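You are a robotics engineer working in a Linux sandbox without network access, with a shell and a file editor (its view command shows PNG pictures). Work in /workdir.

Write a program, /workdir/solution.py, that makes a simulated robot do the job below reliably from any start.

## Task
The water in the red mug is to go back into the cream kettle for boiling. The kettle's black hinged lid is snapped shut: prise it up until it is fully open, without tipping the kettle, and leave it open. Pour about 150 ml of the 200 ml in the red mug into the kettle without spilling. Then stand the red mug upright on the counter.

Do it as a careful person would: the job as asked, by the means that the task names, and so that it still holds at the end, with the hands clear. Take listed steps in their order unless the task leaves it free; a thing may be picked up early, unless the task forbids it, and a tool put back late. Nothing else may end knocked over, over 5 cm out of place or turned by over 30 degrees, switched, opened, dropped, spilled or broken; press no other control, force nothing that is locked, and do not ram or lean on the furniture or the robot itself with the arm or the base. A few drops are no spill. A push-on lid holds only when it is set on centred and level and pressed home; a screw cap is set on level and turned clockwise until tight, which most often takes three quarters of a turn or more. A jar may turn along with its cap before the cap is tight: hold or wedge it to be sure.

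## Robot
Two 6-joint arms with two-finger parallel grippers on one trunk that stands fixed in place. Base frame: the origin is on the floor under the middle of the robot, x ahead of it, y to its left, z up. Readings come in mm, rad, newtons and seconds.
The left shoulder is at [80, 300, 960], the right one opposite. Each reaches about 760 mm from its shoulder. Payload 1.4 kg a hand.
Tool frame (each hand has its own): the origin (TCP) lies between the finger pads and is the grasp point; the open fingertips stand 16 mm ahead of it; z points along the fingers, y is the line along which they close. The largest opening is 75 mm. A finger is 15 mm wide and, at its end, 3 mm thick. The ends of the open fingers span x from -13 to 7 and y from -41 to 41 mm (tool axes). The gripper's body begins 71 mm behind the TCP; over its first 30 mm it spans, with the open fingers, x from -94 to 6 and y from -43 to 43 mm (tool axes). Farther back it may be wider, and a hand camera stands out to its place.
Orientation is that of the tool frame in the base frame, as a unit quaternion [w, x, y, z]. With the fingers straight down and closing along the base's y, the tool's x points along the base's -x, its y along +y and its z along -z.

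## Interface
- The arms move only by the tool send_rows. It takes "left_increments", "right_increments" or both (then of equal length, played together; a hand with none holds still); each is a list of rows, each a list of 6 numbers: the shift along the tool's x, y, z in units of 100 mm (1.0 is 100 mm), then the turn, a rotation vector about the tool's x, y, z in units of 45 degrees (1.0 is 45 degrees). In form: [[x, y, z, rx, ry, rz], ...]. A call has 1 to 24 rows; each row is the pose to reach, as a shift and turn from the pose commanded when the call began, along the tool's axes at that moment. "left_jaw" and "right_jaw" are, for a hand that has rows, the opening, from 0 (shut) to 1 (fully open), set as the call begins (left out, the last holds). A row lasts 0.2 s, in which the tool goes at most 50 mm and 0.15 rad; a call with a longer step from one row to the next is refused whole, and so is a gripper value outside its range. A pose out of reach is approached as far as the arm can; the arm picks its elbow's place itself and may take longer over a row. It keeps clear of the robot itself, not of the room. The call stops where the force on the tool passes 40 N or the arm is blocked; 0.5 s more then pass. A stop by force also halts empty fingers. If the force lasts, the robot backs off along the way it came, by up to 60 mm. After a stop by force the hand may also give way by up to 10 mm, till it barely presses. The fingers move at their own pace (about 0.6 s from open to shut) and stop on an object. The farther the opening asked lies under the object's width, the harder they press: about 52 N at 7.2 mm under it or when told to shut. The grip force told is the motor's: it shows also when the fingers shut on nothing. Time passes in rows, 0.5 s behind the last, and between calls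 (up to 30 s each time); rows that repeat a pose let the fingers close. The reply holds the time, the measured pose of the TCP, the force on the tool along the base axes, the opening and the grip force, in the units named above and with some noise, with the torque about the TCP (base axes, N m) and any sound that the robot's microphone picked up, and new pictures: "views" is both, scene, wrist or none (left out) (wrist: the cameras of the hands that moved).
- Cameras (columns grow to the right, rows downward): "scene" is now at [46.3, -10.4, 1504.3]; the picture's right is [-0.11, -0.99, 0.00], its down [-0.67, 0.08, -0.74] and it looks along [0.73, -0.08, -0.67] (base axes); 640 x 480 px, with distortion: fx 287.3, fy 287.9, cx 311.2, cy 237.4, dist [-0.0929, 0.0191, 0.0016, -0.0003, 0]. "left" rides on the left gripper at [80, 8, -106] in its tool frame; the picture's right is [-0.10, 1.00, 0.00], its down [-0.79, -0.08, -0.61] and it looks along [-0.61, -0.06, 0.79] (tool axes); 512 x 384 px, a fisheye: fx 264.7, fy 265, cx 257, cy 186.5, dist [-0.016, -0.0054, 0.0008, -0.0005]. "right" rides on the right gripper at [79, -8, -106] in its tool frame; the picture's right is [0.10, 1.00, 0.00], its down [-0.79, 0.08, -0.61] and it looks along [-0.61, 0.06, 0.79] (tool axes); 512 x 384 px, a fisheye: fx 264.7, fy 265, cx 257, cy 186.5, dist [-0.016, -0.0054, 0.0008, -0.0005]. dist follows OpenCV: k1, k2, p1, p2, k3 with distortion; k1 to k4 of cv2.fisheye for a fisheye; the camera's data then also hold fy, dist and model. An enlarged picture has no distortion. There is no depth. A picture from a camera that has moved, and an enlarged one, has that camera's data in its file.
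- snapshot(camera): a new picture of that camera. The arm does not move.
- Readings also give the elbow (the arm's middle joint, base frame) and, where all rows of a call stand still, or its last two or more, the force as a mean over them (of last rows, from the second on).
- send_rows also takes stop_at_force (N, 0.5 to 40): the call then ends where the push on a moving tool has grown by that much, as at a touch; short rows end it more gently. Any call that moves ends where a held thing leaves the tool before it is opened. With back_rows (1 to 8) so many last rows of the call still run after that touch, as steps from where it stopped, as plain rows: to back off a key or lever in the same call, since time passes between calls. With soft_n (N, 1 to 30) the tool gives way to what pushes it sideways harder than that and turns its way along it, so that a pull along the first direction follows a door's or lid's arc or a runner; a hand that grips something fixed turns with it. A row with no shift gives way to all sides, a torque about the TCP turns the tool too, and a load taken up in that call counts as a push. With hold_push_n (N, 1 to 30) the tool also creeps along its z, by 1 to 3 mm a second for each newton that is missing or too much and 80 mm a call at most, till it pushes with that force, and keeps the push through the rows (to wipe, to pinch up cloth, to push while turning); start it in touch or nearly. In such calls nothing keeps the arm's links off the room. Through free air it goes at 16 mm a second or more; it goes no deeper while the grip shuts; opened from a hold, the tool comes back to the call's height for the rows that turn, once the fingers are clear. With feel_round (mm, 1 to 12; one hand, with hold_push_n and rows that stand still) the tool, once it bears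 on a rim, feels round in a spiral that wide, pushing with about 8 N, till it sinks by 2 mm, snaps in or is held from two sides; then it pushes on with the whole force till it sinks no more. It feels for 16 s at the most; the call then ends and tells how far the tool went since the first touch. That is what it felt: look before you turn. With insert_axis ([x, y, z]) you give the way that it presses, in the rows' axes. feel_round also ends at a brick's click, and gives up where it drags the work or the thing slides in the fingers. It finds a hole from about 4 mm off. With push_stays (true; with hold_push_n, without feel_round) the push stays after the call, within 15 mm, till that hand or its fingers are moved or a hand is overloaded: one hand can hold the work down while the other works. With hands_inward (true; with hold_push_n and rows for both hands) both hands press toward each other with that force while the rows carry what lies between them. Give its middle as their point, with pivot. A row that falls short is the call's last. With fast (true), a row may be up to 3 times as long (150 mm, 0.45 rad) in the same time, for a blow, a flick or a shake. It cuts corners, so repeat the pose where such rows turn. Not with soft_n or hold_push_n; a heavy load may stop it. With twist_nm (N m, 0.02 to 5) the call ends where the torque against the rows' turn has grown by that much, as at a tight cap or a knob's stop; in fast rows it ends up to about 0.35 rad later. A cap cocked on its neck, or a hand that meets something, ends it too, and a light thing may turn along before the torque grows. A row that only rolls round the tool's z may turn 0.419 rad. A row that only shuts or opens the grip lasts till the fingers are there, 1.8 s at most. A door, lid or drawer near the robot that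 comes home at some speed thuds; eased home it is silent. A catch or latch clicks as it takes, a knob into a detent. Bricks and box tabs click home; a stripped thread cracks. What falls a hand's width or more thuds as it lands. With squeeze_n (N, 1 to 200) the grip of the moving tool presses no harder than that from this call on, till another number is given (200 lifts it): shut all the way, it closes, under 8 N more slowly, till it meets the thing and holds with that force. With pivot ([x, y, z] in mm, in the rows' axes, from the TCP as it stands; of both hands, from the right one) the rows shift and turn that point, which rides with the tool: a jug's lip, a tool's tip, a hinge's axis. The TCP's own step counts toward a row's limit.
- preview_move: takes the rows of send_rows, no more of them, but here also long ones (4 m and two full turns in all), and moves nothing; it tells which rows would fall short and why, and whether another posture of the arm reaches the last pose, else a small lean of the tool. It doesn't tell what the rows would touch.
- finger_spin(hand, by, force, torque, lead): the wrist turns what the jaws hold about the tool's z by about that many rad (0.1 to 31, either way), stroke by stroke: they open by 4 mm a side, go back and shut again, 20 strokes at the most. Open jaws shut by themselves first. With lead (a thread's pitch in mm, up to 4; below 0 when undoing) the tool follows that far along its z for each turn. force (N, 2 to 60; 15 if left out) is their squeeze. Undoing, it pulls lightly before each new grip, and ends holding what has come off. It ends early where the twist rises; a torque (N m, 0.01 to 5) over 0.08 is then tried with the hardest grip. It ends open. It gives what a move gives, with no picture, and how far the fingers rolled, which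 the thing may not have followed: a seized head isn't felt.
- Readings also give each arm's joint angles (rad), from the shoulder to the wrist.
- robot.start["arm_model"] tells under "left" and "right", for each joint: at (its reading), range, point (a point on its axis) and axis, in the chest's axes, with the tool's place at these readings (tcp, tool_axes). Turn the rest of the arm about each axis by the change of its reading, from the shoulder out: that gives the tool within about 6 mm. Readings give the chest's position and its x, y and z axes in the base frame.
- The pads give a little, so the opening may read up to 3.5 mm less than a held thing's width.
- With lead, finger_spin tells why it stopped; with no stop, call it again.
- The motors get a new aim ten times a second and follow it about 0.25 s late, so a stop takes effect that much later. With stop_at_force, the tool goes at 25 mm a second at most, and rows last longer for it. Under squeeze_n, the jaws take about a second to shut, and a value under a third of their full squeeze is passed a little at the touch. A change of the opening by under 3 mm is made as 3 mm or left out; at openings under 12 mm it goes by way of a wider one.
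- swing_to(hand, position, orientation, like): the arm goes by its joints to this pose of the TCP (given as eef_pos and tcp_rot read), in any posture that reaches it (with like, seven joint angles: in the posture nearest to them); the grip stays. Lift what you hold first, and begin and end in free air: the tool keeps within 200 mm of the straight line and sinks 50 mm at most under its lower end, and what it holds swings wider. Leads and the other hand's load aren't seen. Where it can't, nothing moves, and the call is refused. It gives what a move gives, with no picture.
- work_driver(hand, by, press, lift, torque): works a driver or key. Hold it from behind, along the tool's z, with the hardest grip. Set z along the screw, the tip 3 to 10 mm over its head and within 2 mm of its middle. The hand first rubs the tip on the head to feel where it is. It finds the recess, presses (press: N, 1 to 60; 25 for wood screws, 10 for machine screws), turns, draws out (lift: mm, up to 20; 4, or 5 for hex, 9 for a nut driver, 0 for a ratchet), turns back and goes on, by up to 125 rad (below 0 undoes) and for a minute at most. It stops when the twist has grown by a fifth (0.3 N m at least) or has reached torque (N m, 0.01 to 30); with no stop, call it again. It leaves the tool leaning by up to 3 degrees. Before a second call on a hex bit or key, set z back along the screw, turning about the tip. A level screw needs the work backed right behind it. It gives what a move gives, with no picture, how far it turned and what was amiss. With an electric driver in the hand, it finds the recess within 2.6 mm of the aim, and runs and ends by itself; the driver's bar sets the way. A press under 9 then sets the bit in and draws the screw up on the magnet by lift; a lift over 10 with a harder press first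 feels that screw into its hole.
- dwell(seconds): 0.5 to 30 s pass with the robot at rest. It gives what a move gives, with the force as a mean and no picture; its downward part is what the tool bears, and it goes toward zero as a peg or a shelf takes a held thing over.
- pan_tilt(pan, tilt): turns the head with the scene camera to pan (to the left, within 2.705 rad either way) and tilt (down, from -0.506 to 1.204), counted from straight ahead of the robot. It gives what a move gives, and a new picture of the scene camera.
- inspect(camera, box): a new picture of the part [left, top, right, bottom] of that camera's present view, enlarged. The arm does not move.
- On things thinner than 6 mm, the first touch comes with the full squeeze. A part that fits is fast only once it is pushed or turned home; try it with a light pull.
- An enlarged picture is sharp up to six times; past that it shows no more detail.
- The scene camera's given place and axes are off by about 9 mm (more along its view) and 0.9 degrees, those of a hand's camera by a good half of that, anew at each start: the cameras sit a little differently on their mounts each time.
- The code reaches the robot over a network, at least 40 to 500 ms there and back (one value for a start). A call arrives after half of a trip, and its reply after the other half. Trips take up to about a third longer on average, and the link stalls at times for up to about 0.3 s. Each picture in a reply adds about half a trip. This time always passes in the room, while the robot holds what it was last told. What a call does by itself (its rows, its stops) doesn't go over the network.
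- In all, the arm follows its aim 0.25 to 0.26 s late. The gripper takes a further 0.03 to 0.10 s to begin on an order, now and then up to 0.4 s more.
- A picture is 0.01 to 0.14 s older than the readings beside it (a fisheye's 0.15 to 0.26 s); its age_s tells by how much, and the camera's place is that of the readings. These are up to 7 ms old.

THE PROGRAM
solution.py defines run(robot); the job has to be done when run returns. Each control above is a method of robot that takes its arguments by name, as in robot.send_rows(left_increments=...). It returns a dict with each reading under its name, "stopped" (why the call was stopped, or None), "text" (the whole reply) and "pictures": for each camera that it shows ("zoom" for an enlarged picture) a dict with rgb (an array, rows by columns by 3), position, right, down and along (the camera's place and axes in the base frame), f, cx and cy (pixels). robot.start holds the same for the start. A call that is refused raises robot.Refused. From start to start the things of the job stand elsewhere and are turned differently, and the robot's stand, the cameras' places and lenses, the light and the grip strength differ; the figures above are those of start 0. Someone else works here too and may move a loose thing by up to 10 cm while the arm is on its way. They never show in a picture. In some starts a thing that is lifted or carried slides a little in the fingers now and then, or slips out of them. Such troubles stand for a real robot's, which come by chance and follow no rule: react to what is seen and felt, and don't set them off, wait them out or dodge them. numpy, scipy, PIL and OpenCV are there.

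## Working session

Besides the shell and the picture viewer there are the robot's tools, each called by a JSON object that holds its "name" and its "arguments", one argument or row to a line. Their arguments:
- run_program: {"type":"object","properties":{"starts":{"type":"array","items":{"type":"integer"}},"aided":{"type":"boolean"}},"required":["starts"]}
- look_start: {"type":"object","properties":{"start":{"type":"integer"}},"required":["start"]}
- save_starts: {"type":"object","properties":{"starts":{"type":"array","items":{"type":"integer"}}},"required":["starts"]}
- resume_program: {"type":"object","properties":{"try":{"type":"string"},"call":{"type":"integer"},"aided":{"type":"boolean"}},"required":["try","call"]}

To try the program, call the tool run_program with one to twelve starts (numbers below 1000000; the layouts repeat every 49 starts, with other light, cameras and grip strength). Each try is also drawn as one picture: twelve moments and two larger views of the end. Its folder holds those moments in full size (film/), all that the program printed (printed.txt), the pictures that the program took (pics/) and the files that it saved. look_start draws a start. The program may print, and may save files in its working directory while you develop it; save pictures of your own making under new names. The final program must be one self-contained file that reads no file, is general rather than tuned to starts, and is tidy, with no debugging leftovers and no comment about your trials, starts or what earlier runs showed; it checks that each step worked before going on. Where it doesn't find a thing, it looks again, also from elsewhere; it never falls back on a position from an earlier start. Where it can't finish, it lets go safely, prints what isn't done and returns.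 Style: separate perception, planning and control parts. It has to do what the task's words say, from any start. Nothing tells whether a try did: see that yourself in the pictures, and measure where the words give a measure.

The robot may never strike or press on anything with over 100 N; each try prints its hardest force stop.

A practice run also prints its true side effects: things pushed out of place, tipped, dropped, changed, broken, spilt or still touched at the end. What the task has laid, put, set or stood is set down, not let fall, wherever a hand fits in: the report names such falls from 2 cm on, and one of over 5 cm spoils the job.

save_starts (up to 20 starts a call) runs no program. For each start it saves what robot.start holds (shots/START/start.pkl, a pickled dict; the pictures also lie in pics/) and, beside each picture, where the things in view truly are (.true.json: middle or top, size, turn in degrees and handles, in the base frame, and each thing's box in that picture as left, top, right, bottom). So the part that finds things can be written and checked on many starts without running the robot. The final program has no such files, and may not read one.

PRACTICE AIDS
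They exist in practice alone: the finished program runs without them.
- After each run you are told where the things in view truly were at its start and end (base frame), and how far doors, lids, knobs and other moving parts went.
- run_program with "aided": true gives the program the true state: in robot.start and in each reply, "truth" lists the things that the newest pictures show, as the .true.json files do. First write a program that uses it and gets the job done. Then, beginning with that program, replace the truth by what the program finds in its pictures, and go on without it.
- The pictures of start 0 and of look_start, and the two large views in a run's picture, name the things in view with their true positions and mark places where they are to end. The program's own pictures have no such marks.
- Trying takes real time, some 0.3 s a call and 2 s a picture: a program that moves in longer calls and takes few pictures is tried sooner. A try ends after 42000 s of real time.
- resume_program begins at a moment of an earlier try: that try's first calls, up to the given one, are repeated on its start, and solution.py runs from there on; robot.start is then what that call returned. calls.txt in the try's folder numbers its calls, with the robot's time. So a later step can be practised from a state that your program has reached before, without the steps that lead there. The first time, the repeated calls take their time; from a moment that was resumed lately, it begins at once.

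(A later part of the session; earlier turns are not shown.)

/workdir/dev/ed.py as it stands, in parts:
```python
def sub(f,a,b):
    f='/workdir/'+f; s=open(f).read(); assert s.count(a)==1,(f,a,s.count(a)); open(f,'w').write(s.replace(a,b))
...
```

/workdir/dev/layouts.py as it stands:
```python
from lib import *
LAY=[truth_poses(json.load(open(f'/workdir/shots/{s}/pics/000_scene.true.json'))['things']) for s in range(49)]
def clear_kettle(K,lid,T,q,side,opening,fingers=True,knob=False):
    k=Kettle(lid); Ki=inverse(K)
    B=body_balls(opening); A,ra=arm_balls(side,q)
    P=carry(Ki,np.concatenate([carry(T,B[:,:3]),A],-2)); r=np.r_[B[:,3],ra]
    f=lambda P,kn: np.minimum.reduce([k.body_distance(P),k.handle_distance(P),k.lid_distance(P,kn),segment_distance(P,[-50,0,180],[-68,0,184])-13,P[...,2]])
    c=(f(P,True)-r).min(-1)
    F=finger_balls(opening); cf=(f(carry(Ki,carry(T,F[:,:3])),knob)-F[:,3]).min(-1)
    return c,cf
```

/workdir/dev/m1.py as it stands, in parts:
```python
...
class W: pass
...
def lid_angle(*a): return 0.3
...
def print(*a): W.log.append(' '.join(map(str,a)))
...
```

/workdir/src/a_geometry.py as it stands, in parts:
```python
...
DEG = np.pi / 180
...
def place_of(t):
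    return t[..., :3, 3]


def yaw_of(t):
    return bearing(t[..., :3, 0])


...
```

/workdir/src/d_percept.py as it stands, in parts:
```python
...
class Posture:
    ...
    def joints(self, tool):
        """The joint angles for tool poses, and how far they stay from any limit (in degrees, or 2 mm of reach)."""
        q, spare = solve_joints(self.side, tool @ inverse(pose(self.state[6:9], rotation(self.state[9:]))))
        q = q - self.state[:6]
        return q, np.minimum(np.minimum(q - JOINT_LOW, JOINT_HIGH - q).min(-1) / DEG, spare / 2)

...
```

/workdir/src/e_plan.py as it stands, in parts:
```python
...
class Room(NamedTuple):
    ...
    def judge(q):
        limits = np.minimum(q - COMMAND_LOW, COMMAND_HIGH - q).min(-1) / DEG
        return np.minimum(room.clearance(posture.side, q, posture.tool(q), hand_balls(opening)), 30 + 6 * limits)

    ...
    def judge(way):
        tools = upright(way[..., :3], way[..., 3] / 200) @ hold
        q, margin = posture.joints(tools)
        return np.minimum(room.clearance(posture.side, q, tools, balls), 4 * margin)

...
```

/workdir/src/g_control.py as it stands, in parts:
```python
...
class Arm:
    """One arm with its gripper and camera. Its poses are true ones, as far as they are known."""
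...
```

```bash
cd /workdir; cat dev/m1.py dev/mall.sh dev/r dev/lib.py dev/mk.sh dev/j0.py dev/j1.py dev/x_dbg.py dev/ed.py
```

```text
# kinematic mock of the whole job
from layouts import *
import traceback
rng=np.random.default_rng(0)
class W: pass
class Mock:
    class Refused(Exception): pass
    def __init__(s,start):
        st=pickle.load(open(f'shots/{start}/start.pkl','rb')); s.T={}; s.w={h:75. for h in SIDE}; s.clock=0; s.n=0; s.wet=0
        for h in SIDE:
            w,x,y,z=st[h+'_tcp_rot']; s.T[h]=pose(st[h+'_eef_pos'],Rotation.from_quat([x,y,z,w]).as_matrix())
        s.start=s.reply()
    def reply(s):
        r=dict(stopped=None)
        for h in SIDE:
            x,y,z,w=Rotation.from_matrix(s.T[h][:3,:3]).as_quat(); r.update({h+'_eef_pos':place_of(s.T[h]),h+'_tcp_rot':[w,x,y,z],h+'_width':s.w[h]})
        return r
    def send_rows(s,**k):
        for h in SIDE:
            if h+'_increments' in k:
                rows=np.array(k[h+'_increments']); assert len(rows)<=24; s.clock+=0.2*len(rows)+0.7; s.n+=1
                if W.job.taken: s.wet+=0.2*len(rows)+0.7
                P=pose(rows[:,:3]*100,rotation(rows[:,3:]*45*DEG)); a,b=gap(np.r_[[np.eye(4)],P[:-1]],P); assert a.max()<=50 and b.max()<=0.15
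                s.T[h]=s.T[h]@P[-1]
                if h+'_jaw' in k: s.w[h]=k[h+'_jaw']*75
        return s.reply()
Arm.lead=lambda s,q,w: 0*q+0*np.reshape(w,(-1,1))
Arm.view=lambda s: s.send([s.aim]*2)
Arm.sight=lambda s,v,m,e,sp,least=0: e
def grip(s,a,b): s.send([s.aim]*6,(a+b)/2)
Arm.grip=grip
Arm.holding=lambda s,v,h: pose((-2.5,0,2.5))@HANDLE_HOLD@pose(axes=rotation(-W.droop*DEG*Y))
def set_down(s,tool): s.settle(pose(25*Z)@tool,3); s.move(tool,5); s.bear(0.); s.move(tool,5); return gap(s.tool,tool)[0]
Arm.set_down=set_down
class Wide: eye=np.array([46.,-10,1504])
def turn(s,*a): s.wide=Wide
Head.turn=turn
def noisy(T,k=1): return upright(place_of(T)+k*np.r_[W.bias+rng.normal(size=2)*2,0],yaw_of(T)+k*rng.normal()*1*DEG)
Head.find_kettle=lambda s:(noisy(W.K),W.lid)
Head.find_mug=lambda s:(noisy(W.M),200.)
Head.sees_moved=lambda s,*a:False
Head.read_water=lambda s,m:50.
def lid_angle(*a): return 0.3
_slide=Job.slide
def slide(s,arm,name,goal):
    old=getattr(s.room,name); _slide(s,arm,name,goal); k='K' if name=='kettle' else 'M'; T=getattr(W,k)
    got=between(old,goal,rng.uniform(0.88,1.0)); setattr(W,k,upright(place_of(T)+place_of(got)-place_of(old),yaw_of(T)+yaw_of(got)-yaw_of(old))); W.log.append(f'{k}{arm.side[0]}{wrap(yaw_of(goal)-yaw_of(old))/DEG:+.0f}')
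Job.slide=slide
_ol=Job.open_lid
def ol(s,p): _ol(s,p); W.lid=Lid.FULLY_OPEN; W.log.append('lid')
Job.open_lid=ol
_tip=Job.tip
def tip(s,a,p,*x): _tip(s,a,p,*x); W.log.append(f'tip{a.side[0]}{(np.array(p)/[DEG,DEG,1,1]).round().astype(int)}')
Job.tip=tip
_sw=Job.show_water
def sw(s,a):
    r=_sw(s,a)
    if r is None: W.log.append('NOSHOW')
    return r
Job.show_water=sw
import builtins
def print(*a): W.log.append(' '.join(map(str,a)))
seed=int(os.environ.get('SEED',0))
for st in map(int,sys.argv[1:]):
    rng=np.random.default_rng(st+100*seed); W.K,W.M=LAY[st]; W.lid=0.; W.log=[]; W.bias=rng.normal(size=2)*9; W.droop=rng.uniform(6,14); t=time.time(); r=Mock(st); W.job=Job(r)
    try: W.job.run(); res='ok'
    except Trouble as e: res=f'GIVE UP {e}'
    except Exception: res=traceback.format_exc()
    K0=LAY[st][0]
    builtins.print(st,res,' '.join(W.log),f'| K {norm(carry(W.K,28*X)-carry(K0,28*X)):.0f} {gap(W.K,K0)[1]/DEG:.0f} | {r.clock:.0f}s wet {r.wet:.0f} n {r.n} cpu {time.time()-t:.0f}',flush=True)
#!/bin/bash
cd /workdir; export OMP_NUM_THREADS=1 OPENBLAS_NUM_THREADS=1
dev/r m1 $(seq 0 2 48) > out/m1a.txt 2>&1 & dev/r m1 $(seq 1 2 48) > out/m1b.txt 2>&1; wait; cat out/m1a.txt out/m1b.txt | sort -n | cut -c1-330
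#!/bin/bash
cd /workdir; exec python3 dev/$1.py "${@:2}"
import glob,pickle,time,json,sys,os
for _f in sorted(glob.glob('/workdir/src/[a-z]_*.py')): exec(compile(open(_f).read(),_f,'exec'))
from mont import mont
np.set_printoptions(precision=2,suppress=True,linewidth=200)
def truth_poses(T):
    T={t['name']:t for t in T[::-1]}
    K=upright(np.r_[T['kettle lid']['centre'][:2],900.],T['kettle']['yaw']*DEG)
    a=T['mug']['yaw']*DEG
    return K,upright(np.r_[T['mug']['centre'][:2],900.]-19*heading(a),a)
def draw(view,model,at,im=None,sc=1):
    if im is None: im=cv2.resize(view.rgb[...,::-1],None,fx=sc,fy=sc,interpolation=cv2.INTER_CUBIC).copy()
    image = cv2.GaussianBlur(model.feature(view.rgb), (0, 0), 0.8)
    P,N,o,c=find_edges(view,image,model,at,2.0)
    for p,oo,cc in zip(view.project(P),o,c):
        col=(0,255,0) if cc>0.5 and abs(oo)<1 else (255,0,255) if cc>0.5 else (255,255,0)
        cv2.circle(im,tuple(int(round(v)) for v in (p+.5)*sc-.5),1,col,-1)
    return im
def delta(a,b,pt=(0,0,0)): return np.r_[carry(a,np.array(pt,float))-carry(b,np.array(pt,float)),rotation_vector(a@inverse(b))/DEG]
#!/bin/bash
# mk.sh script [RUN CALL]
cd /workdir
cat src/[a-h]_*.py dev/x_dbg.py > solution.py
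if [ -n "$2" ]; then python3 dev/mkres.py $2 $3 >> solution.py; fi
for f in ${1//,/ }; do cat dev/$f >> solution.py; done
python3 -m py_compile solution.py && echo built


_wrap(Job,'survey',lambda s,r: f'K{_p(s.room.kettle)} lid {s.room.lid/DEG:.0f} M{_p(s.room.mug)} water {s.water:.0f}')
for _n in ('slide_kettle','slide_mug'): _wrap(Job,_n,lambda s,r,p: f'{p.side} goal {_p(p.goal)} pitch {np.arcsin(-p.hold[2,2])/DEG:.0f} left {delta(s.arms[p.side].tool,s.arms[p.side].target)}')
_wrap(Job,'open_lid',lambda s,r,p: f'{p.side} {p.skew/DEG:.0f} {p.face}')
_wrap(Job,'take',lambda s,r,a,*x: f'{a.side} width {a.width}')
_wrap(Job,'pour_mug'); _wrap(Job,'stand_mug'); _wrap(Job,'show_water',lambda s,r,a: r); _wrap(Arm,'set_down',lambda s,r,t: f'{r:.1f} {delta(s.tool,t)}')
_wrap(Job,'tip',lambda s,r,a,p,t0,t1: f'{a.side} {np.array(p)/[DEG,DEG,1,1]} {t0/DEG:.1f}->{t1/DEG:.1f}')
_wrap(Head,'sees_moved',lambda s,r,*a: r)
_h=Arm.holding
def holding(a,v,hold):
    h=_h(a,v,hold)
    if h is None: trace('   hold None w',a.width)
    else: trace('   hold',delta(h,HANDLE_HOLD),'w',a.width,'tilt',round(tilt_of(a.tool@inverse(h))/DEG,1),'lag',delta(a.tool,a.target),'true',TRUTH.get('mug',{}).get('tilt'))
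    return h
Arm.holding=holding
_fh=find_held
def find_held(view,mug,pads):
    r=_fh(view,mug,pads); trace('   held',round(r.score,2)); _keep('held',view,guess=mug,found=r.pose,model='Mug',score=r.score,pads=pads); return r
def lid_angle(view,kettle,spread,angles):
    f=[fit(view,Kettle(a),kettle,spread) for a in angles]; sup=np.array([x.support() for x in f]); i=sup.argmax()
    trace('   lid_angle',angles[i]/DEG,sup.round(),round(f[i].score,2),_truth()); _keep('lid',view,guess=kettle,found=f[i].pose,model='Kettle',lid=angles[i],score=f[i].score); return angles[i]
_fs=find_standing
def find_standing(view,model,place):
    r=_fs(view,model,place); trace('   standing',type(model).__name__,round(getattr(model,'lid',0),1),round(r.score,2),round(r.support())); _keep('standing',view,guess=upright(place,0.),found=r.pose,model=type(model).__name__,lid=getattr(model,'lid',0),score=r.score); return r
_s2=Arm.send
def send2(s,aims,opening=None,weights=None,**k):
    if weights is not None and len(weights)>8:
        r=_s2(s,aims,opening,weights,views='wrist',**k); _keep('flow',View(r['pictures'][s.side])); J=JOB[0]
        trace('   flow est tilt',round(tilt_of(s.tool@inverse(J.hold))/DEG,1),'lag',delta(s.tool,s.target),_truth()); return r
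    return _s2(s,aims,opening,weights,**k)
Arm.send=send2
_print=print
def print(*a): _print(*a); trace('PRINT',*a)
run=guarded(run)


import pickle,builtins,base64,traceback,time as _time
np.set_printoptions(precision=1,suppress=True,linewidth=220)
_LOG=open('trace.txt','w'); LOG=[]; TRUTH={}; LAST={}; CALLS=[]; SENT=[]; SNAPS={}; JOB=[]; BASE=[0]
def trace(*a): builtins.print(*a,file=_LOG,flush=True)
def delta(a,b,pt=(0,0,0)): return np.r_[carry(a,np.array(pt,float))-carry(b,np.array(pt,float)),rotation_vector(a@inverse(b))/DEG]
def ncall(): return BASE[0]+len(CALLS)
def _take(rep):
    if 'clock' in rep and 'left_width' in rep: LAST.update(rep)
    for t in rep.get('truth',[])[::-1]:
        if t['name']=='mug' and t['centre'][0]>600 and t['yaw'] in (38,136) and t['tilt']==0 and t['centre'][0]%5==0: continue
        TRUTH[t['name']]=t
    extra=[l for l in rep.get('text','').split('\n') if not l.startswith(('left_','right_','clock','chest','head','left joints','right joints','stops so far')) and 'picture' not in l and 'stops so far' not in l]
    if extra and 'left_width' in rep: trace('   TEXT',rep.get('clock'),[e[:220] for e in extra])
    return rep
class Spy:
    def __init__(s,r): s._r=r; s.start=_take(r.start); s.Refused=r.Refused
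    def __getattr__(s,n):
        f=getattr(s._r,n)
        def g(**k):
            t=_time.time(); r=f(**k); CALLS.append((n,r.get('clock'),_time.time()-t,len(r.get('pictures') or ()))); return _take(r)
        return g
def trueK(): t=TRUTH['kettle']; return upright(np.r_[t['centre'][:2],900.]-28.5*heading(t['yaw']*DEG),t['yaw']*DEG)
def trueM(): a=TRUTH['mug']['yaw']*DEG; return upright(np.r_[TRUTH['mug']['centre'][:2],900.]-19*heading(a),a)
def _keep(tag,view,**k): LOG.append(dict(tag=tag,rgb=view.rgb,view={k:v for k,v in view.__dict__.items() if k not in('rgb','blocked')},truth=dict(TRUTH),clock=LAST.get('clock'),**k))
_search=search
def search(view,model,guess,spread,span):
    r=_search(view,model,guess,spread,span)
    trace('   look',type(model).__name__,round(r.score,2),'span',round(span),'off',delta(r.pose,guess,model.MIDDLE))
    LOG.append(dict(rgb=view.rgb,view={k:v for k,v in view.__dict__.items() if k not in('rgb','blocked')},model=type(model).__name__,lid=getattr(model,'lid',0),guess=guess,found=r.pose,score=r.score,truth=dict(TRUTH),clock=LAST.get('clock')))
    return r
def _plain(v): return ('__nt__',type(v).__name__,[_plain(x) for x in v]) if hasattr(v,'_fields') else v
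def _unplain(v): return globals()[v[1]](*[_unplain(x) for x in v[2]]) if isinstance(v,tuple) and len(v)==3 and isinstance(v[0],str) and v[0]=='__nt__' else v
def snap(job):
    return deepcopy(dict(job={k:_plain(v) for k,v in job.__dict__.items() if k not in('arms','postures','head')},
        arms={s:dict({k:_plain(v) for k,v in a.__dict__.items() if k not in('robot','posture')},_posture=a.posture.__dict__) for s,a in job.arms.items()}))
def restore(job,b64):
    S=pickle.loads(base64.b64decode(b64)); BASE[0]=S['call']
    for k,v in S['job'].items(): setattr(job,k,_unplain(v))
    for s,d in S['arms'].items():
        job.arms[s].posture.__dict__.update(d.pop('_posture'))
        for k,v in d.items():
            if k not in('q','read','width'): setattr(job.arms[s],k,_unplain(v))
    return job
_init=Job.__init__
def _ji(s,r): _init(s,r); JOB[:]=[s]
Job.__init__=_ji
_send=Arm.send
def send(s,*a,**k):
    try: r=_send(s,*a,**k)
    finally:
        if JOB: SNAPS[ncall()]=snap(JOB[0])
    SENT.append(dict(side=s.side,q=s.q,cmd=s.command,aim=s.aim,F=r[s.side+'_force'],M=r[s.side+'_moment'],load=(s.weight,s.load_middle),raw=r[s.side+'_joint angles'],state=s.posture.state,call=ncall(),clock=r['clock'],width=s.width)); return r
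Arm.send=send
def save(): pickle.dump(dict(looks=LOG,sent=SENT,snaps=SNAPS,calls=CALLS),open('log.pkl','wb'))
def _truth():
    out=''
    if 'kettle' in TRUTH and 'kettle lid' in TRUTH: k=TRUTH['kettle']; out+=f" K{place_of(trueK())[:2].round()} y{k['yaw']} t{k['tilt']} lid {TRUTH['kettle lid']['now']}"
    if 'mug' in TRUTH: m=TRUTH['mug']; out+=f" M{m['centre']} y{m['yaw']} t{m['tilt']}"
    return out
def _now(): return f"{LAST.get('clock',0):.0f}s #{ncall()}"
def _wrap(cls,name,show=None):
    f=getattr(cls,name)
    def g(self,*a,**k):
        trace(f"{_now()} > {name}",*[x for x in a if isinstance(x,(str,float))])
        try: r=f(self,*a,**k)
        except Exception as e: trace(f"{_now()} ! {name} {e!r}",_truth()); raise
        trace(f"{_now()} < {name}",show(self,r,*a) if show else '',_truth()); return r
    setattr(cls,name,g)
_p=lambda T: f'{place_of(T)[:2].round()} {yaw_of(T)/DEG:.0f}'
def guarded(f):
    def run(robot):
        t=_time.time()
        try: f(Spy(robot))
        except Exception: trace(traceback.format_exc()); raise
        finally: trace('real',round(_time.time()-t),'calls',len(CALLS),'in calls',round(sum(c[2] for c in CALLS))); save()
    return run
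def sub(f,a,b):
    f='/workdir/'+f; s=open(f).read(); assert s.count(a)==1,(f,a,s.count(a)); open(f,'w').write(s.replace(a,b))
def between(f,a,b,new):
    f='/workdir/'+f; s=open(f).read(); assert s.count(a)==1,(f,a,s.count(a)); i=s.index(a); j=s.index(b,i) if b else len(s); open(f,'w').write(s[:i]+new+s[j:])
```

```bash
cd /workdir; cat src/d_percept.py
```

```text
# ======================================================================================
# Perception
# ======================================================================================

class View:
    """A picture with its camera. `blocked` tells which points the robot itself hides."""

    def __init__(self, picture, moved=np.eye(4), blocked=None):
        self.rgb, self.blocked = picture["rgb"], blocked
        self.pose = moved @ pose(picture["position"], np.array([picture[k] for k in ("right", "down", "along")]).T)
        self.eye = place_of(self.pose)
        self.focal = np.array([picture["f"], picture.get("fy", picture["f"])])
        self.centre = np.array([picture["cx"], picture["cy"]])
        self.lens = np.array(picture.get("dist", np.zeros(5)), float)
        self.fisheye = picture.get("model") == "fisheye"
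        self.size = np.array(self.rgb.shape[1::-1])

    def project(self, points):
        c = (np.asarray(points, float) - self.eye) @ self.pose[:3, :3]
        k = self.lens
        if self.fisheye:
            radius = norm(c[..., :2]) + 1e-9
            angle = np.arctan2(radius, c[..., 2])
            a2 = np.minimum(angle, 1.5) ** 2
            flat = c[..., :2] * (angle * (1 + a2 * (k[0] + a2 * (k[1] + a2 * (k[2] + a2 * k[3])))) / radius)[..., None]
        else:
            x, y = (c[..., i] / np.maximum(c[..., 2], 1) for i in (0, 1))
            r2 = np.minimum(x * x + y * y, 3)
            gain = 1 + r2 * (k[0] + r2 * (k[1] + r2 * k[4]))
            flat = np.stack([x * gain + 2 * k[2] * x * y + k[3] * (r2 + 2 * x * x),
                             y * gain + k[2] * (r2 + 2 * y * y) + 2 * k[3] * x * y], -1)
        return flat * self.focal + self.centre

    def shows(self, points, border=2):
        pixels = self.project(points)
        inside = ((pixels >= border) & (pixels <= self.size - 1 - border)).all(-1)
        return inside & (norm(pixels - self.centre) < 1.05 * self.focal[0]) if self.fisheye else inside

    def sample(self, image, points):
        pixels = self.project(points).astype(np.float32)
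        rows = pixels.reshape(-1, pixels.shape[-2], 2)
        values = cv2.remap(image, rows[..., 0], rows[..., 1], cv2.INTER_LINEAR, borderMode=cv2.BORDER_REPLICATE)
        return values.reshape(pixels.shape[:-1] + image.shape[2:])

    def grain(self, point):
        """The size of a pixel at a point."""
        return norm(point - self.eye) / self.focal[0]

    def box_round(self, point, half):
        """The box for an enlarged picture that shows `half` above and below a point."""
        size = np.minimum(half / self.grain(point) * np.array([4 / 3, 1]), self.size / 2 - 1)
        middle = np.clip(self.project(point), size, self.size - size)
        return [int(round(v)) for v in np.r_[middle - size, middle + size]]


def find_edges(view, image, model, at, reach):
    """Searches across each edge of the model's outline for the picture's edge.

    Gives the points, their normals, how far along these the edge lies, and how clear it is (0 to 1).
    """
    points, normals, kinds = model.outline(carry(inverse(at), view.eye))
    points, normals = carry(at, points), normals @ at[:3, :3].T
    seen = view.shows(points + reach * normals) & view.shows(points - reach * normals)
    if view.blocked is not None:
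        seen &= ~view.blocked(view.eye, points)
    points, normals, kinds = points[seen], normals[seen], kinds[seen]
    if not len(points):
        return points, normals, np.zeros(0), np.zeros(0)
    step = max(reach / 12, 0.5 * view.grain(points.mean(0)))
    count = int(np.ceil(reach / step))
    offsets = np.arange(-count - 3, count + 4) * step
    profile = view.sample(image, points[:, None] + offsets[:, None] * normals[:, None])
    rise = (profile[:, 4:] + profile[:, 3:-1] - profile[:, 1:-3] - profile[:, :-4]) / 2
    offsets = offsets[2:-2]
    contrast = np.array([model.CONTRAST[kind] for kind in kinds])[:, None]
    merit = np.tanh(rise / contrast / 2) * (1 - 0.5 * (offsets / reach) ** 2)
    best, rows = merit[:, 1:-1].argmax(1) + 1, np.arange(len(points))
    before, peak, after = (rise[rows, best + k] for k in (-1, 0, 1))
    shift = np.clip(0.5 * (after - before) / np.maximum(2 * peak - before - after, 1e-6), -1, 1)
    return points, normals, offsets[best] + shift * step, np.clip(peak / contrast[:, 0], 0, 1)


class Sighting(NamedTuple):
    """Where a model was found, the share of its outline that lies on edges, and how firmly these fix it."""
    pose: np.ndarray
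    score: float
    points: int
    firmness: np.ndarray

    def support(self):
        """The evidence in all: a long outline that fits counts for more than a short one."""
        return (self.score - 0.35) * self.points


def spread_of(shift, tilt=0.0, yaw=0.0, height=None):
    """The covariance of a pose: three shifts and three turns."""
    return np.diag(np.square([shift, shift, shift if height is None else height, tilt, tilt, yaw]) + 1e-8)


def offset_of(at, guess, middle):
    """The shift of a middle point and the turn that lead from one pose to another."""
    return np.concatenate([carry(at, middle) - carry(guess, middle), rotation_vector(at @ inverse(guess))], -1)


def fit(view, model, guess, spread, reaches=(10, 6, 4, 2.5, 2, 1.5), start=None):
    """Finds the pose at which a model's outline lies on the picture's edges, given a guess and its spread."""
    image = cv2.GaussianBlur(model.feature(view.rgb), (0, 0), 0.8)
    at, stiffness = guess if start is None else start, np.linalg.inv(spread)
    for reach in reaches:
        points, normals, offsets, clear = find_edges(view, image, model, at, reach)
        if len(points) < 12:
            return Sighting(at, 0.0, 0, np.zeros((6, 6)))
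        middle, strayed = carry(at, model.MIDDLE), offset_of(at, guess, model.MIDDLE)
        rows = np.c_[normals, np.cross(points - middle, normals)]
        move, scale = np.zeros(6), reach
        for _ in range(6):
            weights = clear ** 2 / (1 + ((offsets - rows @ move) / scale) ** 2) ** 2 / (0.3 + 0.2 * reach) ** 2
            firmness = rows.T @ (weights[:, None] * rows)
            move = np.linalg.solve(firmness + stiffness, rows.T @ (weights * offsets) - stiffness @ strayed)
            scale = max(0.6 * scale, 0.35 * reach)
        at = pose(move[:3]) @ turn_about(middle, move[3:]) @ at
    tolerance = max(1.0, 1.5 * view.grain(middle))
    return Sighting(at, float(np.mean(clear * (np.abs(offsets - rows @ move) < tolerance))), len(points), firmness)


def edge_agreement(view, image, model, at, shifts, step):
    """How well the model's outline lies on edges of the picture, for each of some shifts of the model."""
    points, normals, kinds = model.outline(carry(inverse(at), view.eye))
    points, normals = carry(at, points), normals @ at[:3, :3].T
    if view.blocked is not None:
        free = ~view.blocked(view.eye, points)
        points, normals, kinds = points[free], normals[free], kinds[free]
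    if not len(points):
        return np.zeros(len(shifts))
    contrast = np.array([model.CONTRAST[kind] for kind in kinds])
    blurred = cv2.GaussianBlur(image, (0, 0), max(0.6, 0.5 * step / view.grain(points.mean(0))))
    points = points + shifts[:, None]
    rise = view.sample(blurred, points + 0.7 * step * normals) - view.sample(blurred, points - 0.7 * step * normals)
    return ((np.tanh(rise / contrast / 1.5) - 0.2) * view.shows(points)).sum(-1)


def best_apart(scores, places, spacing, count):
    """The indices of the highest scores whose places lie some way apart."""
    scores, chosen = scores.copy(), []
    while len(chosen) < count and np.isfinite(scores).any():
        chosen.append(int(np.argmax(scores)))
        scores[norm(places - places[chosen[-1]]) < spacing] = -np.inf
    return chosen


def search(view, model, guess, spread, span):
    """As fit, for a model that may lie up to `span` from the guess."""
    along = unit(carry(guess, model.MIDDLE) - view.eye)
    axes = tool_pose((0, 0, 0), along, view.pose[:3, 0])[:3, :3]
    across = np.arange(-span, span + 1, 4.0)
    shifts = np.stack(np.meshgrid(across, across, np.linspace(-0.6, 0.6, 5) * span), -1).reshape(-1, 3)
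    scores = edge_agreement(view, model.feature(view.rgb), model, guess, shifts @ axes.T, 4.0)
    starts = [guess] + [pose(axes @ shifts[k]) @ guess for k in best_apart(scores, shifts[:, :2], 10, 3)]
    return max((fit(view, model, guess, spread, (10, 8, 6, 4, 2.5, 2, 1.5), start) for start in starts), key=Sighting.support)


def places_on_counter(view, step):
    """A grid of places on the counter that the view shows."""
    x, y = np.meshgrid(np.arange(280, 860, step), np.arange(-480, 481, step))
    places = np.stack([x.ravel(), y.ravel(), np.full(x.size, COUNTER)], -1)
    return places[view.shows(places + 60 * Z, 12)]


def sample_round(view, image, places, spots):
    """An image's values at spots (radius, angle from the side that faces the eye, height) round upright axes."""
    radius, angle, height = np.array(spots, float).T
    out = heading(bearing(view.eye - places)[:, None] + angle * DEG)
    return view.sample(image, places[:, None] + radius[:, None] * out + height[:, None] * Z)


def spot_kettle(view):
    """Likely places of the kettle in a wide view: a pale body with a dark top and a dark band at its foot."""
    places, image = places_on_counter(view, 6), cv2.GaussianBlur(brightness(view.rgb), (0, 0), 0.8)
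    body = sample_round(view, image, places, [(80 - z / 10, a, z) for a in range(-60, 61, 20) for z in (35, 80, 125, 170)])
    top = sample_round(view, image, places, [(r, a, 200) for a in range(0, 360, 30) for r in (25, 46)])
    band = sample_round(view, image, places, [(79, a, 9) for a in range(-50, 51, 10)])
    scores = np.percentile(body, 50, axis=1) - 0.6 * top.mean(1) - 0.4 * band.mean(1)
    return [places[k] for k in best_apart(scores, places, 80, 3) if scores[k] > 0.25]


def spot_mug(view):
    """Likely places of the red mug in a wide view: a red body under a pale mouth."""
    places, image = places_on_counter(view, 6), np.clip(redness(view.rgb) / 0.3, 0, 1)
    body = sample_round(view, image, places, [(39, a, z) for a in range(-60, 61, 20) for z in (12, 35, 58, 82)])
    mouth = sample_round(view, image, places, [(26, a, 95) for a in range(0, 360, 45)])
    scores = body.mean(1) - 0.5 * mouth.mean(1)
    return [places[k] for k in best_apart(scores, places, 60, 2) if scores[k] > 0.3]


def find_standing(view, model, place):
    """Fits a thing that stands near a place in the head's enlarged view, at any turn."""
    image, spread = model.feature(view.rgb), spread_of(15, 1 * DEG, 0.15, 9)
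    across = np.arange(-12, 13, 4.0)
    shifts = np.stack(np.meshgrid(across, across, [0.0]), -1).reshape(-1, 3)
    yaws = np.arange(0, 360, 10) * DEG
    scores = np.array([edge_agreement(view, image, model, upright(place, yaw), shifts, 4.0) for yaw in yaws])
    guesses = [upright(place + shifts[scores[k].argmax()], yaws[k]) for k in best_apart(scores.max(1), heading(yaws), 0.3, 4)]
    return max((fit(view, model, guess, spread) for guess in guesses), key=Sighting.support)


def stand_on_counter(model, at):
    """The upright pose on the counter that lies nearest to a fitted one."""
    return upright(np.r_[carry(at, model.MIDDLE)[:2], COUNTER], yaw_of(at))


def lid_angle(view, kettle, spread, angles):
    """Of some angles of the lid, the one at which the kettle's outline agrees best with the picture."""
    return max(angles, key=lambda angle: fit(view, Kettle(angle), kettle, spread).support())


def find_held(view, mug, pads):
    """Fits a held mug near a pose; if it is not there, also where it would be had it swung and slid between the pads."""
    swing = 0.15 * np.r_[np.cross(mug[:3, 1], carry(mug, Mug.MIDDLE) - pads), mug[:3, 1]]
    model, spread = Mug(), spread_of(2, 0.03, 0.03) + np.outer(swing, swing)
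    sightings = [fit(view, model, mug, spread, (4, 2.5, 2, 1.5))]
    if sightings[0].score < 0.75:
        guesses = [pose(-slide * mug[:3, 2]) @ turn_about(pads, -droop * DEG * mug[:3, 1]) @ mug
                   for slide in range(0, 31, 5) for droop in range(-12, 33, 4)]
        image = model.feature(view.rgb)
        scores = [edge_agreement(view, image, model, guess, np.zeros((1, 3)), 4.0)[0] for guess in guesses]
        sightings += [fit(view, model, guesses[k], spread, (4, 2.5, 2, 1.5)) for k in np.argsort(scores)[-3:]]
    return max(sightings, key=lambda sighting: sighting.support() - 0.2 * gap(sighting.pose, mug)[0])


def water_volume(view, mug):
    """The ml in the mug, from the bluish line that the water draws on its far wall; None if none shows."""
    eye, up = carry(inverse(mug), view.eye), mug[2, :3]
    wall = Mug.BORE * heading(bearing(eye) + np.pi + np.linspace(-1.1, 1.1, 41))
    heights = np.arange(Mug.FLOOR, Mug.HEIGHT - 6, 0.25)
    points = wall + (heights[:, None] - wall @ up / up[2])[..., None] * Z
    share = (Mug.HEIGHT - points[..., 2]) / (eye[2] - points[..., 2])
    seen = (norm((points + share[..., None] * (eye - points))[..., :2]) < Mug.BORE - 1.5)[:-24]
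    rgb = view.rgb.astype(np.float32)
    tint = view.sample((rgb[..., 1] + rgb[..., 2] - 2 * rgb[..., 0]) / (rgb.sum(-1) + 30), carry(mug, points))
    ridge = tint[12:-12] - np.maximum(tint[:-24], tint[24:])
    scores = np.convolve((ridge * seen).sum(1) / (seen.sum(1) + 5), np.ones(3) / 3, "same")
    if scores.max() < 0.012:
        return None
    return np.pi * Mug.BORE ** 2 * (heights[12 + scores.argmax()] - Mug.FLOOR) / 1000


class Posture:
    """An arm's kinematics, with what its camera has shown of how the true pose differs from the read one.

    A Kalman filter holds an offset for each joint, and a shift and turn of the tool that drift as it moves.
    """

    def __init__(self, side):
        self.side, self.state = side, np.zeros(12)
        self.spread = np.diag(np.square(np.r_[[2.5 * DEG] * 6, [8.0] * 3, [1.0 * DEG] * 3]))

    def tool(self, q, state=None):
        state = self.state if state is None else state
        return forward(self.side, q + state[..., :6])[0] @ pose(state[..., 6:9], rotation(state[..., 9:]))

    def joints(self, tool):
        """The joint angles for tool poses, and how far they stay from any limit (in degrees, or 2 mm of reach)."""
        q, spare = solve_joints(self.side, tool @ inverse(pose(self.state[6:9], rotation(self.state[9:]))))
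        q = q - self.state[:6]
        return q, np.minimum(np.minimum(q - JOINT_LOW, JOINT_HIGH - q).min(-1) / DEG, spare / 2)

    def loosen(self, shift, turn):
        self.spread[6:, 6:] += spread_of(shift, turn, turn)

    def sensitivity(self, q, point):
        """How a point that rides with the tool shifts and turns with each part of the state."""
        tool = self.tool(q)
        return offset_of(self.tool(q, self.state + 1e-4 * np.eye(12)), tool, carry(inverse(tool), point)).T / 1e-4

    def spread_at(self, q, point):
        rows = self.sensitivity(q, point)
        return rows @ self.spread @ rows.T

    def learn(self, q, model, expected, spread, sighting):
        """Takes in that a thing, expected at a pose with this spread in all, was seen elsewhere."""
        rows, stiffness = self.sensitivity(q, carry(expected, model.MIDDLE)), np.linalg.inv(spread)
        gain = self.spread @ rows.T @ stiffness
        self.state = self.state - gain @ offset_of(sighting.pose, expected, model.MIDDLE)
        self.spread = self.spread - gain @ (spread - np.linalg.inv(stiffness + sighting.firmness / 8)) @ gain.T
```

```bash
cd /workdir; python3 - <<'E'
import sys; sys.path.insert(0,'dev')
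from ed import sub
sub('dev/m1.py',"def lid_angle(*a): return 0.3","import lib\nlib.lid_angle=lambda *a: 0.3")
sub('dev/m1.py',"def print(*a): W.log.append(' '.join(map(str,a)))","lib.print=lambda *a: W.log.append(' '.join(map(str,a)))")
sub('dev/m1.py',"res=traceback.format_exc()","res=' / '.join(traceback.format_exc().strip().split('\\n')[-3:])")
E
dev/r m1 17 0 2>&1 | cut -c1-400 | head -20
```

```text
17 ok lid tipl[ 0 90 10 12] | K 0 0 | 131s wet 48 n 62 cpu 3
0 ok Kl-60 lid Mr+70 tipl[ 0 90 10 12] Kl+60 | K 3 4 | 231s wet 47 n 109 cpu 6
```

```bash
cd /workdir; time dev/mall.sh | cut -c1-220 | head -60
```

```text
0 ok Kl-60 lid Mr+70 tipl[ 0 90 10 12] Kl+60 | K 3 4 | 231s wet 47 n 109 cpu 6
1 ok lid tipr[30 90 10  0] | K 0 0 | 117s wet 46 n 58 cpu 4
2 ok Kl-30 lid Mr+100 Mr+20 tipl[ 0 90 10 12] Kl+31 | K 5 2 | 260s wet 49 n 122 cpu 7
3 ok lid Mr+30 tipl[ 0 90 10 12] | K 0 0 | 157s wet 48 n 75 cpu 5
4 ok lid Ml+60 tipl[330 -90  10   0] | K 0 0 | 166s wet 56 n 79 cpu 5
5 ok lid Mr-40 tipl[330 -90  10   0] NOSHOW | K 0 0 | 158s wet 52 n 75 cpu 5
6 ok lid Mr-110 Mr-30 tipl[330 -90  10   0] | K 0 0 | 203s wet 57 n 95 cpu 6
7 ok lid Mr-60 Mr-80 tipl[50 90 10  0] | K 0 0 | 199s wet 47 n 93 cpu 6
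8 ok Kl-30 Kl+0 lid Mr+40 tipl[ 0 90 10 12] Kl+30 | K 6 2 | 250s wet 47 n 122 cpu 8
9 ok lid Mr+50 tipr[30 90 10  0] | K 0 0 | 152s wet 48 n 76 cpu 5
10 ok lid Mr+60 tipl[330 -90  10   0] | K 0 0 | 164s wet 53 n 79 cpu 5
11 ok Kl+0 lid Mr+110 tipl[ 0 90 10 12] | K 24 0 | 202s wet 49 n 94 cpu 6
12 ok lid Mr+20 tipl[30 90 10  0] | K 0 0 | 157s wet 48 n 76 cpu 6
13 ok lid Mr+30 tipr[ 0 90 10 12] | K 0 0 | 156s wet 52 n 76 cpu 4
14 ok lid Mr+40 tipr[50 90 10  0] | K 0 0 | 158s wet 51 n 76 cpu 4
15 ok lid Mr-60 tipr[330 -90  10   0] | K 0 0 | 160s wet 49 n 77 cpu 5
16 ok lid Mr-70 tipr[30 90 10  0] | K 0 0 | 156s wet 48 n 74 cpu 4
17 ok lid tipl[ 0 90 10 12] | K 0 0 | 131s wet 48 n 62 cpu 3
18 ok Kr+70 lid Mr+60 tipl[  0 -90  10  12] Kr-62 | K 4 4 | 245s wet 54 n 114 cpu 6
19 ok Kl-70 lid Mr-50 Mr-90 tipl[ 0 90 10 12] Kl+69 | K 5 4 | 274s wet 48 n 127 cpu 7
20 ok Kl-50 Kl+0 lid Mr+60 tipr[30 90 10  0] Kl+47 | K 3 1 | 255s wet 52 n 123 cpu 8
21 ok lid Mr-50 tipl[ 0 90 10 12] | K 0 0 | 164s wet 48 n 78 cpu 4
22 ok lid tipr[30 90 10  0] | K 0 0 | 120s wet 48 n 58 cpu 3
23 ok Kl+90 lid Trouble: the right hand does not get to the mug. Mr-30 tipl[  0 -90  10  12] Kl-86 | K 3 4 | 282s wet 55 n 140 cpu 7
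24 ok Kl+63 Kl+30 lid Ml-70 tipl[330 -90  10   0] Kl-62 Kl-34 | K 2 0 | 311s wet 59 n 145 cpu 15
25 ok lid Mr+40 tipl[  0 -90  10  12] | K 0 0 | 163s wet 54 n 78 cpu 4
26 ok lid Mr-100 Trouble: no free way for the arm. tipl[330 -90  10   0] | K 0 0 | 222s wet 69 n 107 cpu 7
27 ok lid Mr-40 tipr[10 90 10 12] | K 0 0 | 152s wet 47 n 75 cpu 5
28 ok lid Mr-80 tipl[330 -90  10   0] | K 0 0 | 173s wet 56 n 80 cpu 5
29 ok Kl+40 lid Mr-120 tipl[  0 -90  10  12] Kl-37 | K 1 1 | 243s wet 54 n 109 cpu 7
30 ok Kl-20 lid Mr+80 tipl[ 0 90 10 12] Kl+22 | K 1 1 | 227s wet 47 n 108 cpu 6
31 ok Kl+50 lid tipl[330 -90  10   0] Kl-45 | K 4 2 | 206s wet 60 n 97 cpu 5
32 ok lid Mr-70 tipl[30 90 10  0] | K 0 0 | 169s wet 51 n 79 cpu 4
33 ok Kr+30 lid Mr+80 tipl[330 -90  10   0] Kr-28 | K 6 1 | 242s wet 58 n 112 cpu 7
34 ok lid Mr-110 Mr-40 tipl[330 -90  10   0] | K 0 0 | 203s wet 57 n 95 cpu 6
35 ok lid Mr+60 tipr[30 90 10  0] | K 0 0 | 162s wet 51 n 77 cpu 4
36 ok lid tipr[320 -90  10   0] | K 0 0 | 125s wet 48 n 60 cpu 4
37 ok lid Mr+110 Mr+30 tipl[30 90 10  0] | K 0 0 | 197s wet 47 n 93 cpu 5
38 ok lid Mr-30 tipl[330 -90  10   0] | K 0 0 | 162s wet 55 n 79 cpu 4
39 ok lid Mr-40 Mr-80 Mr-30 tipl[330 -90  10   0] | K 0 0 | 229s wet 54 n 108 cpu 6
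40 ok Kl-20 lid Ml+30 tipl[30 90 10  0] Kl+18 | K 5 3 | 221s wet 52 n 108 cpu 7
41 ok Kr+60 lid Mr+30 Trouble: no free way for the arm. Trouble: no free way for the arm. tipl[  0 -90  10  12] Kr-57 | K 7 6 | 335s wet 83 n 164 cpu 10
42 ok lid Mr+110 tipl[30 90 10  0] | K 0 0 | 175s wet 49 n 80 cpu 5
43 ok Kl-30 lid Mr-20 tipr[20 90 10 12] Kl+29 | K 5 2 | 211s wet 47 n 105 cpu 7
44 ok lid Mr+20 tipl[40 90 10  0] | K 0 0 | 159s wet 47 n 77 cpu 4
45 GIVE UP too many tries lid Mr+100 Mr+50 Trouble: no free way for the arm. Trouble: no free way for the arm. Trouble: no free way for the arm. Trouble: no free way for the arm. Trouble: no free way for the arm. Trouble
46 ok lid Mr+70 tipr[30 90 10  0] | K 0 0 | 162s wet 52 n 77 cpu 4
47 ok Kl+0 lid Kl-10 tipl[ 0 90 10 12] | K 18 9 | 189s wet 51 n 91 cpu 5
48 ok Kr+60 lid Mr-30 tipl[330 -90  10   0] Kr-56 | K 3 1 | 235s wet 55 n 110 cpu 6
real	2m28.053s
user	4m38.399s
sys	0m11.040s
```

```bash
cd /workdir; cat > dev/m2.py <<'E'
import sys
args=sys.argv[1:]; sys.argv=sys.argv[:1]
exec(open('/workdir/dev/m1.py').read().split("seed=int(")[0])
_fr=lib.find_route
def fr(start,end,spread,judge):
    try: return _fr(start,end,spread,judge)
    except Trouble:
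        builtins.print('ROUTE',[f.name for f in traceback.extract_stack()[-5:-1]],start,end,judge(np.array([start,end])),judge(np.linspace(start,end,12)),'K',place_of(W.job.room.kettle),yaw_of(W.job.room.kettle)/DEG,W.job.room.back); raise
lib.find_route=fr
_st=Arm.settle
def stl(s,tool,*a,**k):
    r=_st(s,tool,*a,**k)
    if r>4: builtins.print('SETTLE',r,s.side,s.posture.joints(tool)[0]/DEG,s.posture.joints(tool)[1])
    return r
Arm.settle=stl
sys.argv+=args
exec("seed=int("+open('/workdir/dev/m1.py').read().split("seed=int(")[1])
E
dev/r m2 23 26 41 45 2>&1 | cut -c1-330 | head -20; cat src/b_models.py | head -80
```

```text
SETTLE 58.108995176254155 right [ 12.18  62.93  13.76  47.05 -11.32   7.47] -0.271071035768216
SETTLE 58.10899517625381 right [ 12.18  62.93  13.76  47.05 -11.32   7.47] -0.271071035768216
SETTLE 58.108995176253835 right [ 12.18  62.93  13.76  47.05 -11.32   7.47] -0.271071035768216
SETTLE 58.108995176253664 right [ 12.18  62.93  13.76  47.05 -11.32   7.47] -0.271071035768216
23 ok Kl+90 lid Trouble: the right hand does not get to the mug. Mr-30 tipl[  0 -90  10  12] Kl-86 | K 3 4 | 282s wet 55 n 140 cpu 7
ROUTE ['pour_mug', 'pour', 'carry_mug', 'route_upright'] [ 411.7  -136.33  961.22  573.61] [ 585.76  298.85 1057.    495.51] [40.69 54.  ] [ 40.69  24.81   8.97  -6.85 -17.57 -16.01 -46.69 -61.78 -42.78  -8.44  31.68  54.  ] K [480.82 156.65 900.  ] -98.04585646007871 493.31259344196866
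26 ok lid Mr-100 Trouble: no free way for the arm. tipl[330 -90  10   0] | K 0 0 | 222s wet 69 n 107 cpu 7
ROUTE ['pour_mug', 'pour', 'carry_mug', 'route_upright'] [ 540.29 -165.27  960.8   468.37] [ 594.53  360.3  1069.    579.66] [57.8  56.57] [ 57.8   63.92  34.68  17.31  -6.31 -23.   -38.54 -69.35 -59.51 -20.05  11.27  56.57] K [551.65 187.54 900.  ] -103.93948625710625 705.3285021518004
ROUTE ['pour_mug', 'pour', 'carry_mug', 'route_upright'] [ 544.39 -166.8   960.8   461.71] [ 589.94  359.03 1069.    582.78] [57.8  56.57] [ 57.8   58.24  29.24  13.53  -6.91 -24.31 -38.8  -69.35 -59.51 -19.89  11.34  56.57] K [549.76 185.62 900.  ] -103.04476592919451 705.3285021518004
41 ok Kr+60 lid Mr+30 Trouble: no free way for the arm. Trouble: no free way for the arm. tipl[  0 -90  10  12] Kr-57 | K 7 6 | 335s wet 83 n 164 cpu 10
ROUTE ['pour_mug', 'pour', 'carry_mug', 'route_upright'] [ 509.25 -168.81  956.53  458.81] [ 614.14  272.91 1057.    526.29] [45.97 54.  ] [ 45.97  45.75  27.48 -12.55 -19.54 -33.26 -50.94 -62.6  -41.11  -6.49  33.09  54.  ] K [532.24 116.3  900.  ] -89.22839072336836 639.812595787032
ROUTE ['pour_mug', 'pour', 'carry_mug', 'route_upright'] [ 512.05 -167.44  956.53  461.76] [ 617.53  265.04 1057.    523.09] [45.97 54.  ] [ 45.97  43.16  20.87 -16.65 -23.84 -34.21 -52.38 -60.91 -38.55  -4.7   33.97  54.  ] K [533.14 109.76 900.  ] -90.14618966759687 639.812595787032
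ROUTE ['pour_mug', 'pour', 'carry_mug', 'route_upright'] [ 509.27 -169.46  956.53  457.3 ] [ 615.58  272.61 1057.    527.88] [45.97 54.  ] [ 45.97  45.61  27.71 -12.77 -18.93 -31.88 -52.16 -64.42 -42.28  -6.96  32.92  54.  ] K [534.93 115.35 900.  ] -88.77382148568688 639.812595787032
ROUTE ['pour_mug', 'pour', 'carry_mug', 'route_upright'] [ 514.74 -169.52  956.53  460.84] [ 613.06  271.92 1057.    527.11] [45.97 54.01] [ 45.97  44.19  26.5  -12.4  -22.01 -34.21 -50.18 -61.   -39.85  -5.85  33.36  54.01] K [531.81 114.97 900.  ] -88.99326366732146 639.812595787032
ROUTE ['pour_mug', 'pour', 'carry_mug', 'route_upright'] [ 511.25 -169.    956.53  462.1 ] [ 620.73  269.09 1057.    522.18] [45.97 54.  ] [ 45.97  48.08  26.02 -13.1  -21.66 -34.01 -50.41 -61.09 -39.76  -5.79  33.39  54.  ] K [535.63 114.2  900.  ] -90.4077786356214 639.812595787032
ROUTE ['pour_mug', 'pour', 'carry_mug', 'route_upright'] [ 513.25 -167.11  956.53  462.05] [ 614.43  271.38 1057.    524.8 ] [45.97 54.  ] [ 45.97  44.65  24.99 -13.09 -23.11 -34.21 -50.29 -60.32 -39.04  -5.35  33.6   54.  ] K [531.36 115.39 900.  ] -89.65722161639485 639.812595787032
ROUTE ['pour_mug', 'pour', 'carry_mug', 'route_upright'] [ 513.71 -167.07  956.53  459.21] [ 612.94  272.25 1057.    530.66] [45.97 54.01] [ 45.97  42.52  24.19 -15.89 -17.96 -33.74 -53.73 -64.49 -41.5   -6.24  33.3   54.01] K [534.48 113.89 900.  ] -87.97648303912375 639.812595787032
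ROUTE ['pour_mug', 'pour', 'carry_mug', 'route_upright'] [ 513.19 -168.85  956.53  459.59] [ 607.65  270.51 1057.    532.11] [45.97 54.29] [ 45.97  40.81  23.4  -16.47 -19.06 -34.21 -53.69 -63.98 -41.04  -5.98  33.42  54.29] K [530.34 111.59 900.  ] -87.56187704862008 639.812595787032
45 GIVE UP too many tries lid Mr+100 Mr+50 Trouble: no free way for the arm. Trouble: no free way for the arm. Trouble: no free way for the arm. Trouble: no free way for the arm. Trouble: no free way for the arm. Trouble: no free way for the arm. Trouble: no free way for the arm. Trouble: no free way for the arm. | K 0 0 | 502s 


# ======================================================================================
# Models: the arm, the gripper and the things of the job
# ======================================================================================

COUNTER = 900.0
SIDE = {"left": 1.0, "right": -1.0}
UPPER_ARM, FOREARM, FOREARM_SET, WRIST_LINK = 264.0, 245.0, 60.0, 74.0
TCP_FROM_WRIST = np.array([44.0, 0.0, 166.3])
# Joints, with the same signs for both arms: yaw, shoulder, elbow, wrist pitch, wrist side, roll.
JOINT_LOW = np.array([-2.5, -1.536, 0.035, -1.536, -1.536, -2.059])
JOINT_HIGH = np.array([2.5, 2.059, 3.054, 1.536, 1.536, 2.059])
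FULL_OPENING = 75.0
PADS = np.array([-8.0, 0.0, -18.0])  # the point of the tool frame about which a pinched handle swings
COMMAND_LOW, COMMAND_HIGH = np.maximum(JOINT_LOW + 0.01, [-9, -9, 22 * DEG, -9, -9, -9]), JOINT_HIGH - 0.01
TRIM_LIMIT = np.array([2, 2, 2, 6, 6, 6]) * DEG


def arm_root(side):
    return np.array([60.0, 300.0 * SIDE[side], 960.0])


def forward(side, q):
    """The tool's pose and the places of shoulder, elbow, wrist pitch joint and wrist."""
    q = np.asarray(q, float)
    out, across = heading(q[..., 0]), heading(q[..., 0] + np.pi / 2)

    def pitched(angle):
        return np.sin(angle)[..., None] * out + np.cos(angle)[..., None] * Z

    fore, link = q[..., 1] + q[..., 2], q[..., 1] + q[..., 2] + q[..., 3]
    shoulder = arm_root(side) + 20 * out
    elbow = shoulder + UPPER_ARM * pitched(q[..., 1])
    knuckle = elbow + FOREARM * pitched(fore) + FOREARM_SET * pitched(fore - np.pi / 2)
    wrist = knuckle + WRIST_LINK * pitched(link)
    x = pitched(link + np.pi / 2)
    z = np.cos(q[..., 4:5]) * pitched(link) + np.sin(q[..., 4:5]) * across
    y = np.cross(z, x)
    c, s = np.cos(q[..., 5:6]), np.sin(q[..., 5:6])
    axes = np.stack([c * x + s * y, c * y - s * x, z], -1)
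    return pose(wrist + axes @ TCP_FROM_WRIST, axes), np.stack([shoulder, elbow, knuckle, wrist], -2)


def solve_joints(side, tool):
    """The joint angles for tool poses, and how much reach the arm has to spare there."""
    axes = tool[..., :3, :3]
    wrist = place_of(tool) - axes @ TCP_FROM_WRIST - arm_root(side)
    yaw = bearing(wrist)
    out, across, z = heading(yaw), heading(yaw + np.pi / 2), axes[..., 2]
    sideways = np.arcsin(np.clip((z * across).sum(-1), -1, 1))
    link = wrap(np.arctan2((z * out).sum(-1), z[..., 2]) - np.pi / 2) + np.pi / 2
    far = norm(wrist[..., :2]) - 20 - WRIST_LINK * np.sin(link)
    high = wrist[..., 2] - WRIST_LINK * np.cos(link)
    fore, span = np.hypot(FOREARM, FOREARM_SET), np.hypot(far, high)
    bend = np.arccos(np.clip((span ** 2 - UPPER_ARM ** 2 - fore ** 2) / (2 * UPPER_ARM * fore), -1, 1))
    shoulder = np.arctan2(far, high) - np.arctan2(fore * np.sin(bend), UPPER_ARM + fore * np.cos(bend))
    elbow = bend + np.arctan2(FOREARM_SET, FOREARM)
    x = np.cos(link)[..., None] * out - np.sin(link)[..., None] * Z
    roll = np.arctan2((axes[..., 0] * np.cross(z, x)).sum(-1), (axes[..., 0] * x).sum(-1))
    q = np.stack([yaw, shoulder, elbow, link - shoulder - elbow, sideways, roll], -1)
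    return q, UPPER_ARM + fore - span


def gripper_distance(points, opening):
    """Rough distance from points in the tool frame to the fingers and the gripper's body."""
    x, y, z = points[..., 0], np.abs(points[..., 1]) - opening / 2, points[..., 2]
    thickness = np.interp(z, [-63, -40, -10, 16], [30, 24, 9, 3])
    finger = corner_distance(np.maximum(x - 7, (z - 24 - x) * 0.72), np.maximum(-y, y - thickness),
                             np.maximum(z - 16, -75 - z))
    reach = max(45.0, opening / 2 + 31)
    body = box_distance(points, (-96, -reach, -100), (8, reach, -60))
    return np.minimum(finger, body)


class Outline:
    """Collects the edges of a model as an eye sees them: points, and normals toward the bright side."""

    def __init__(self, eye):
        self.eye, self.parts = eye, []
```

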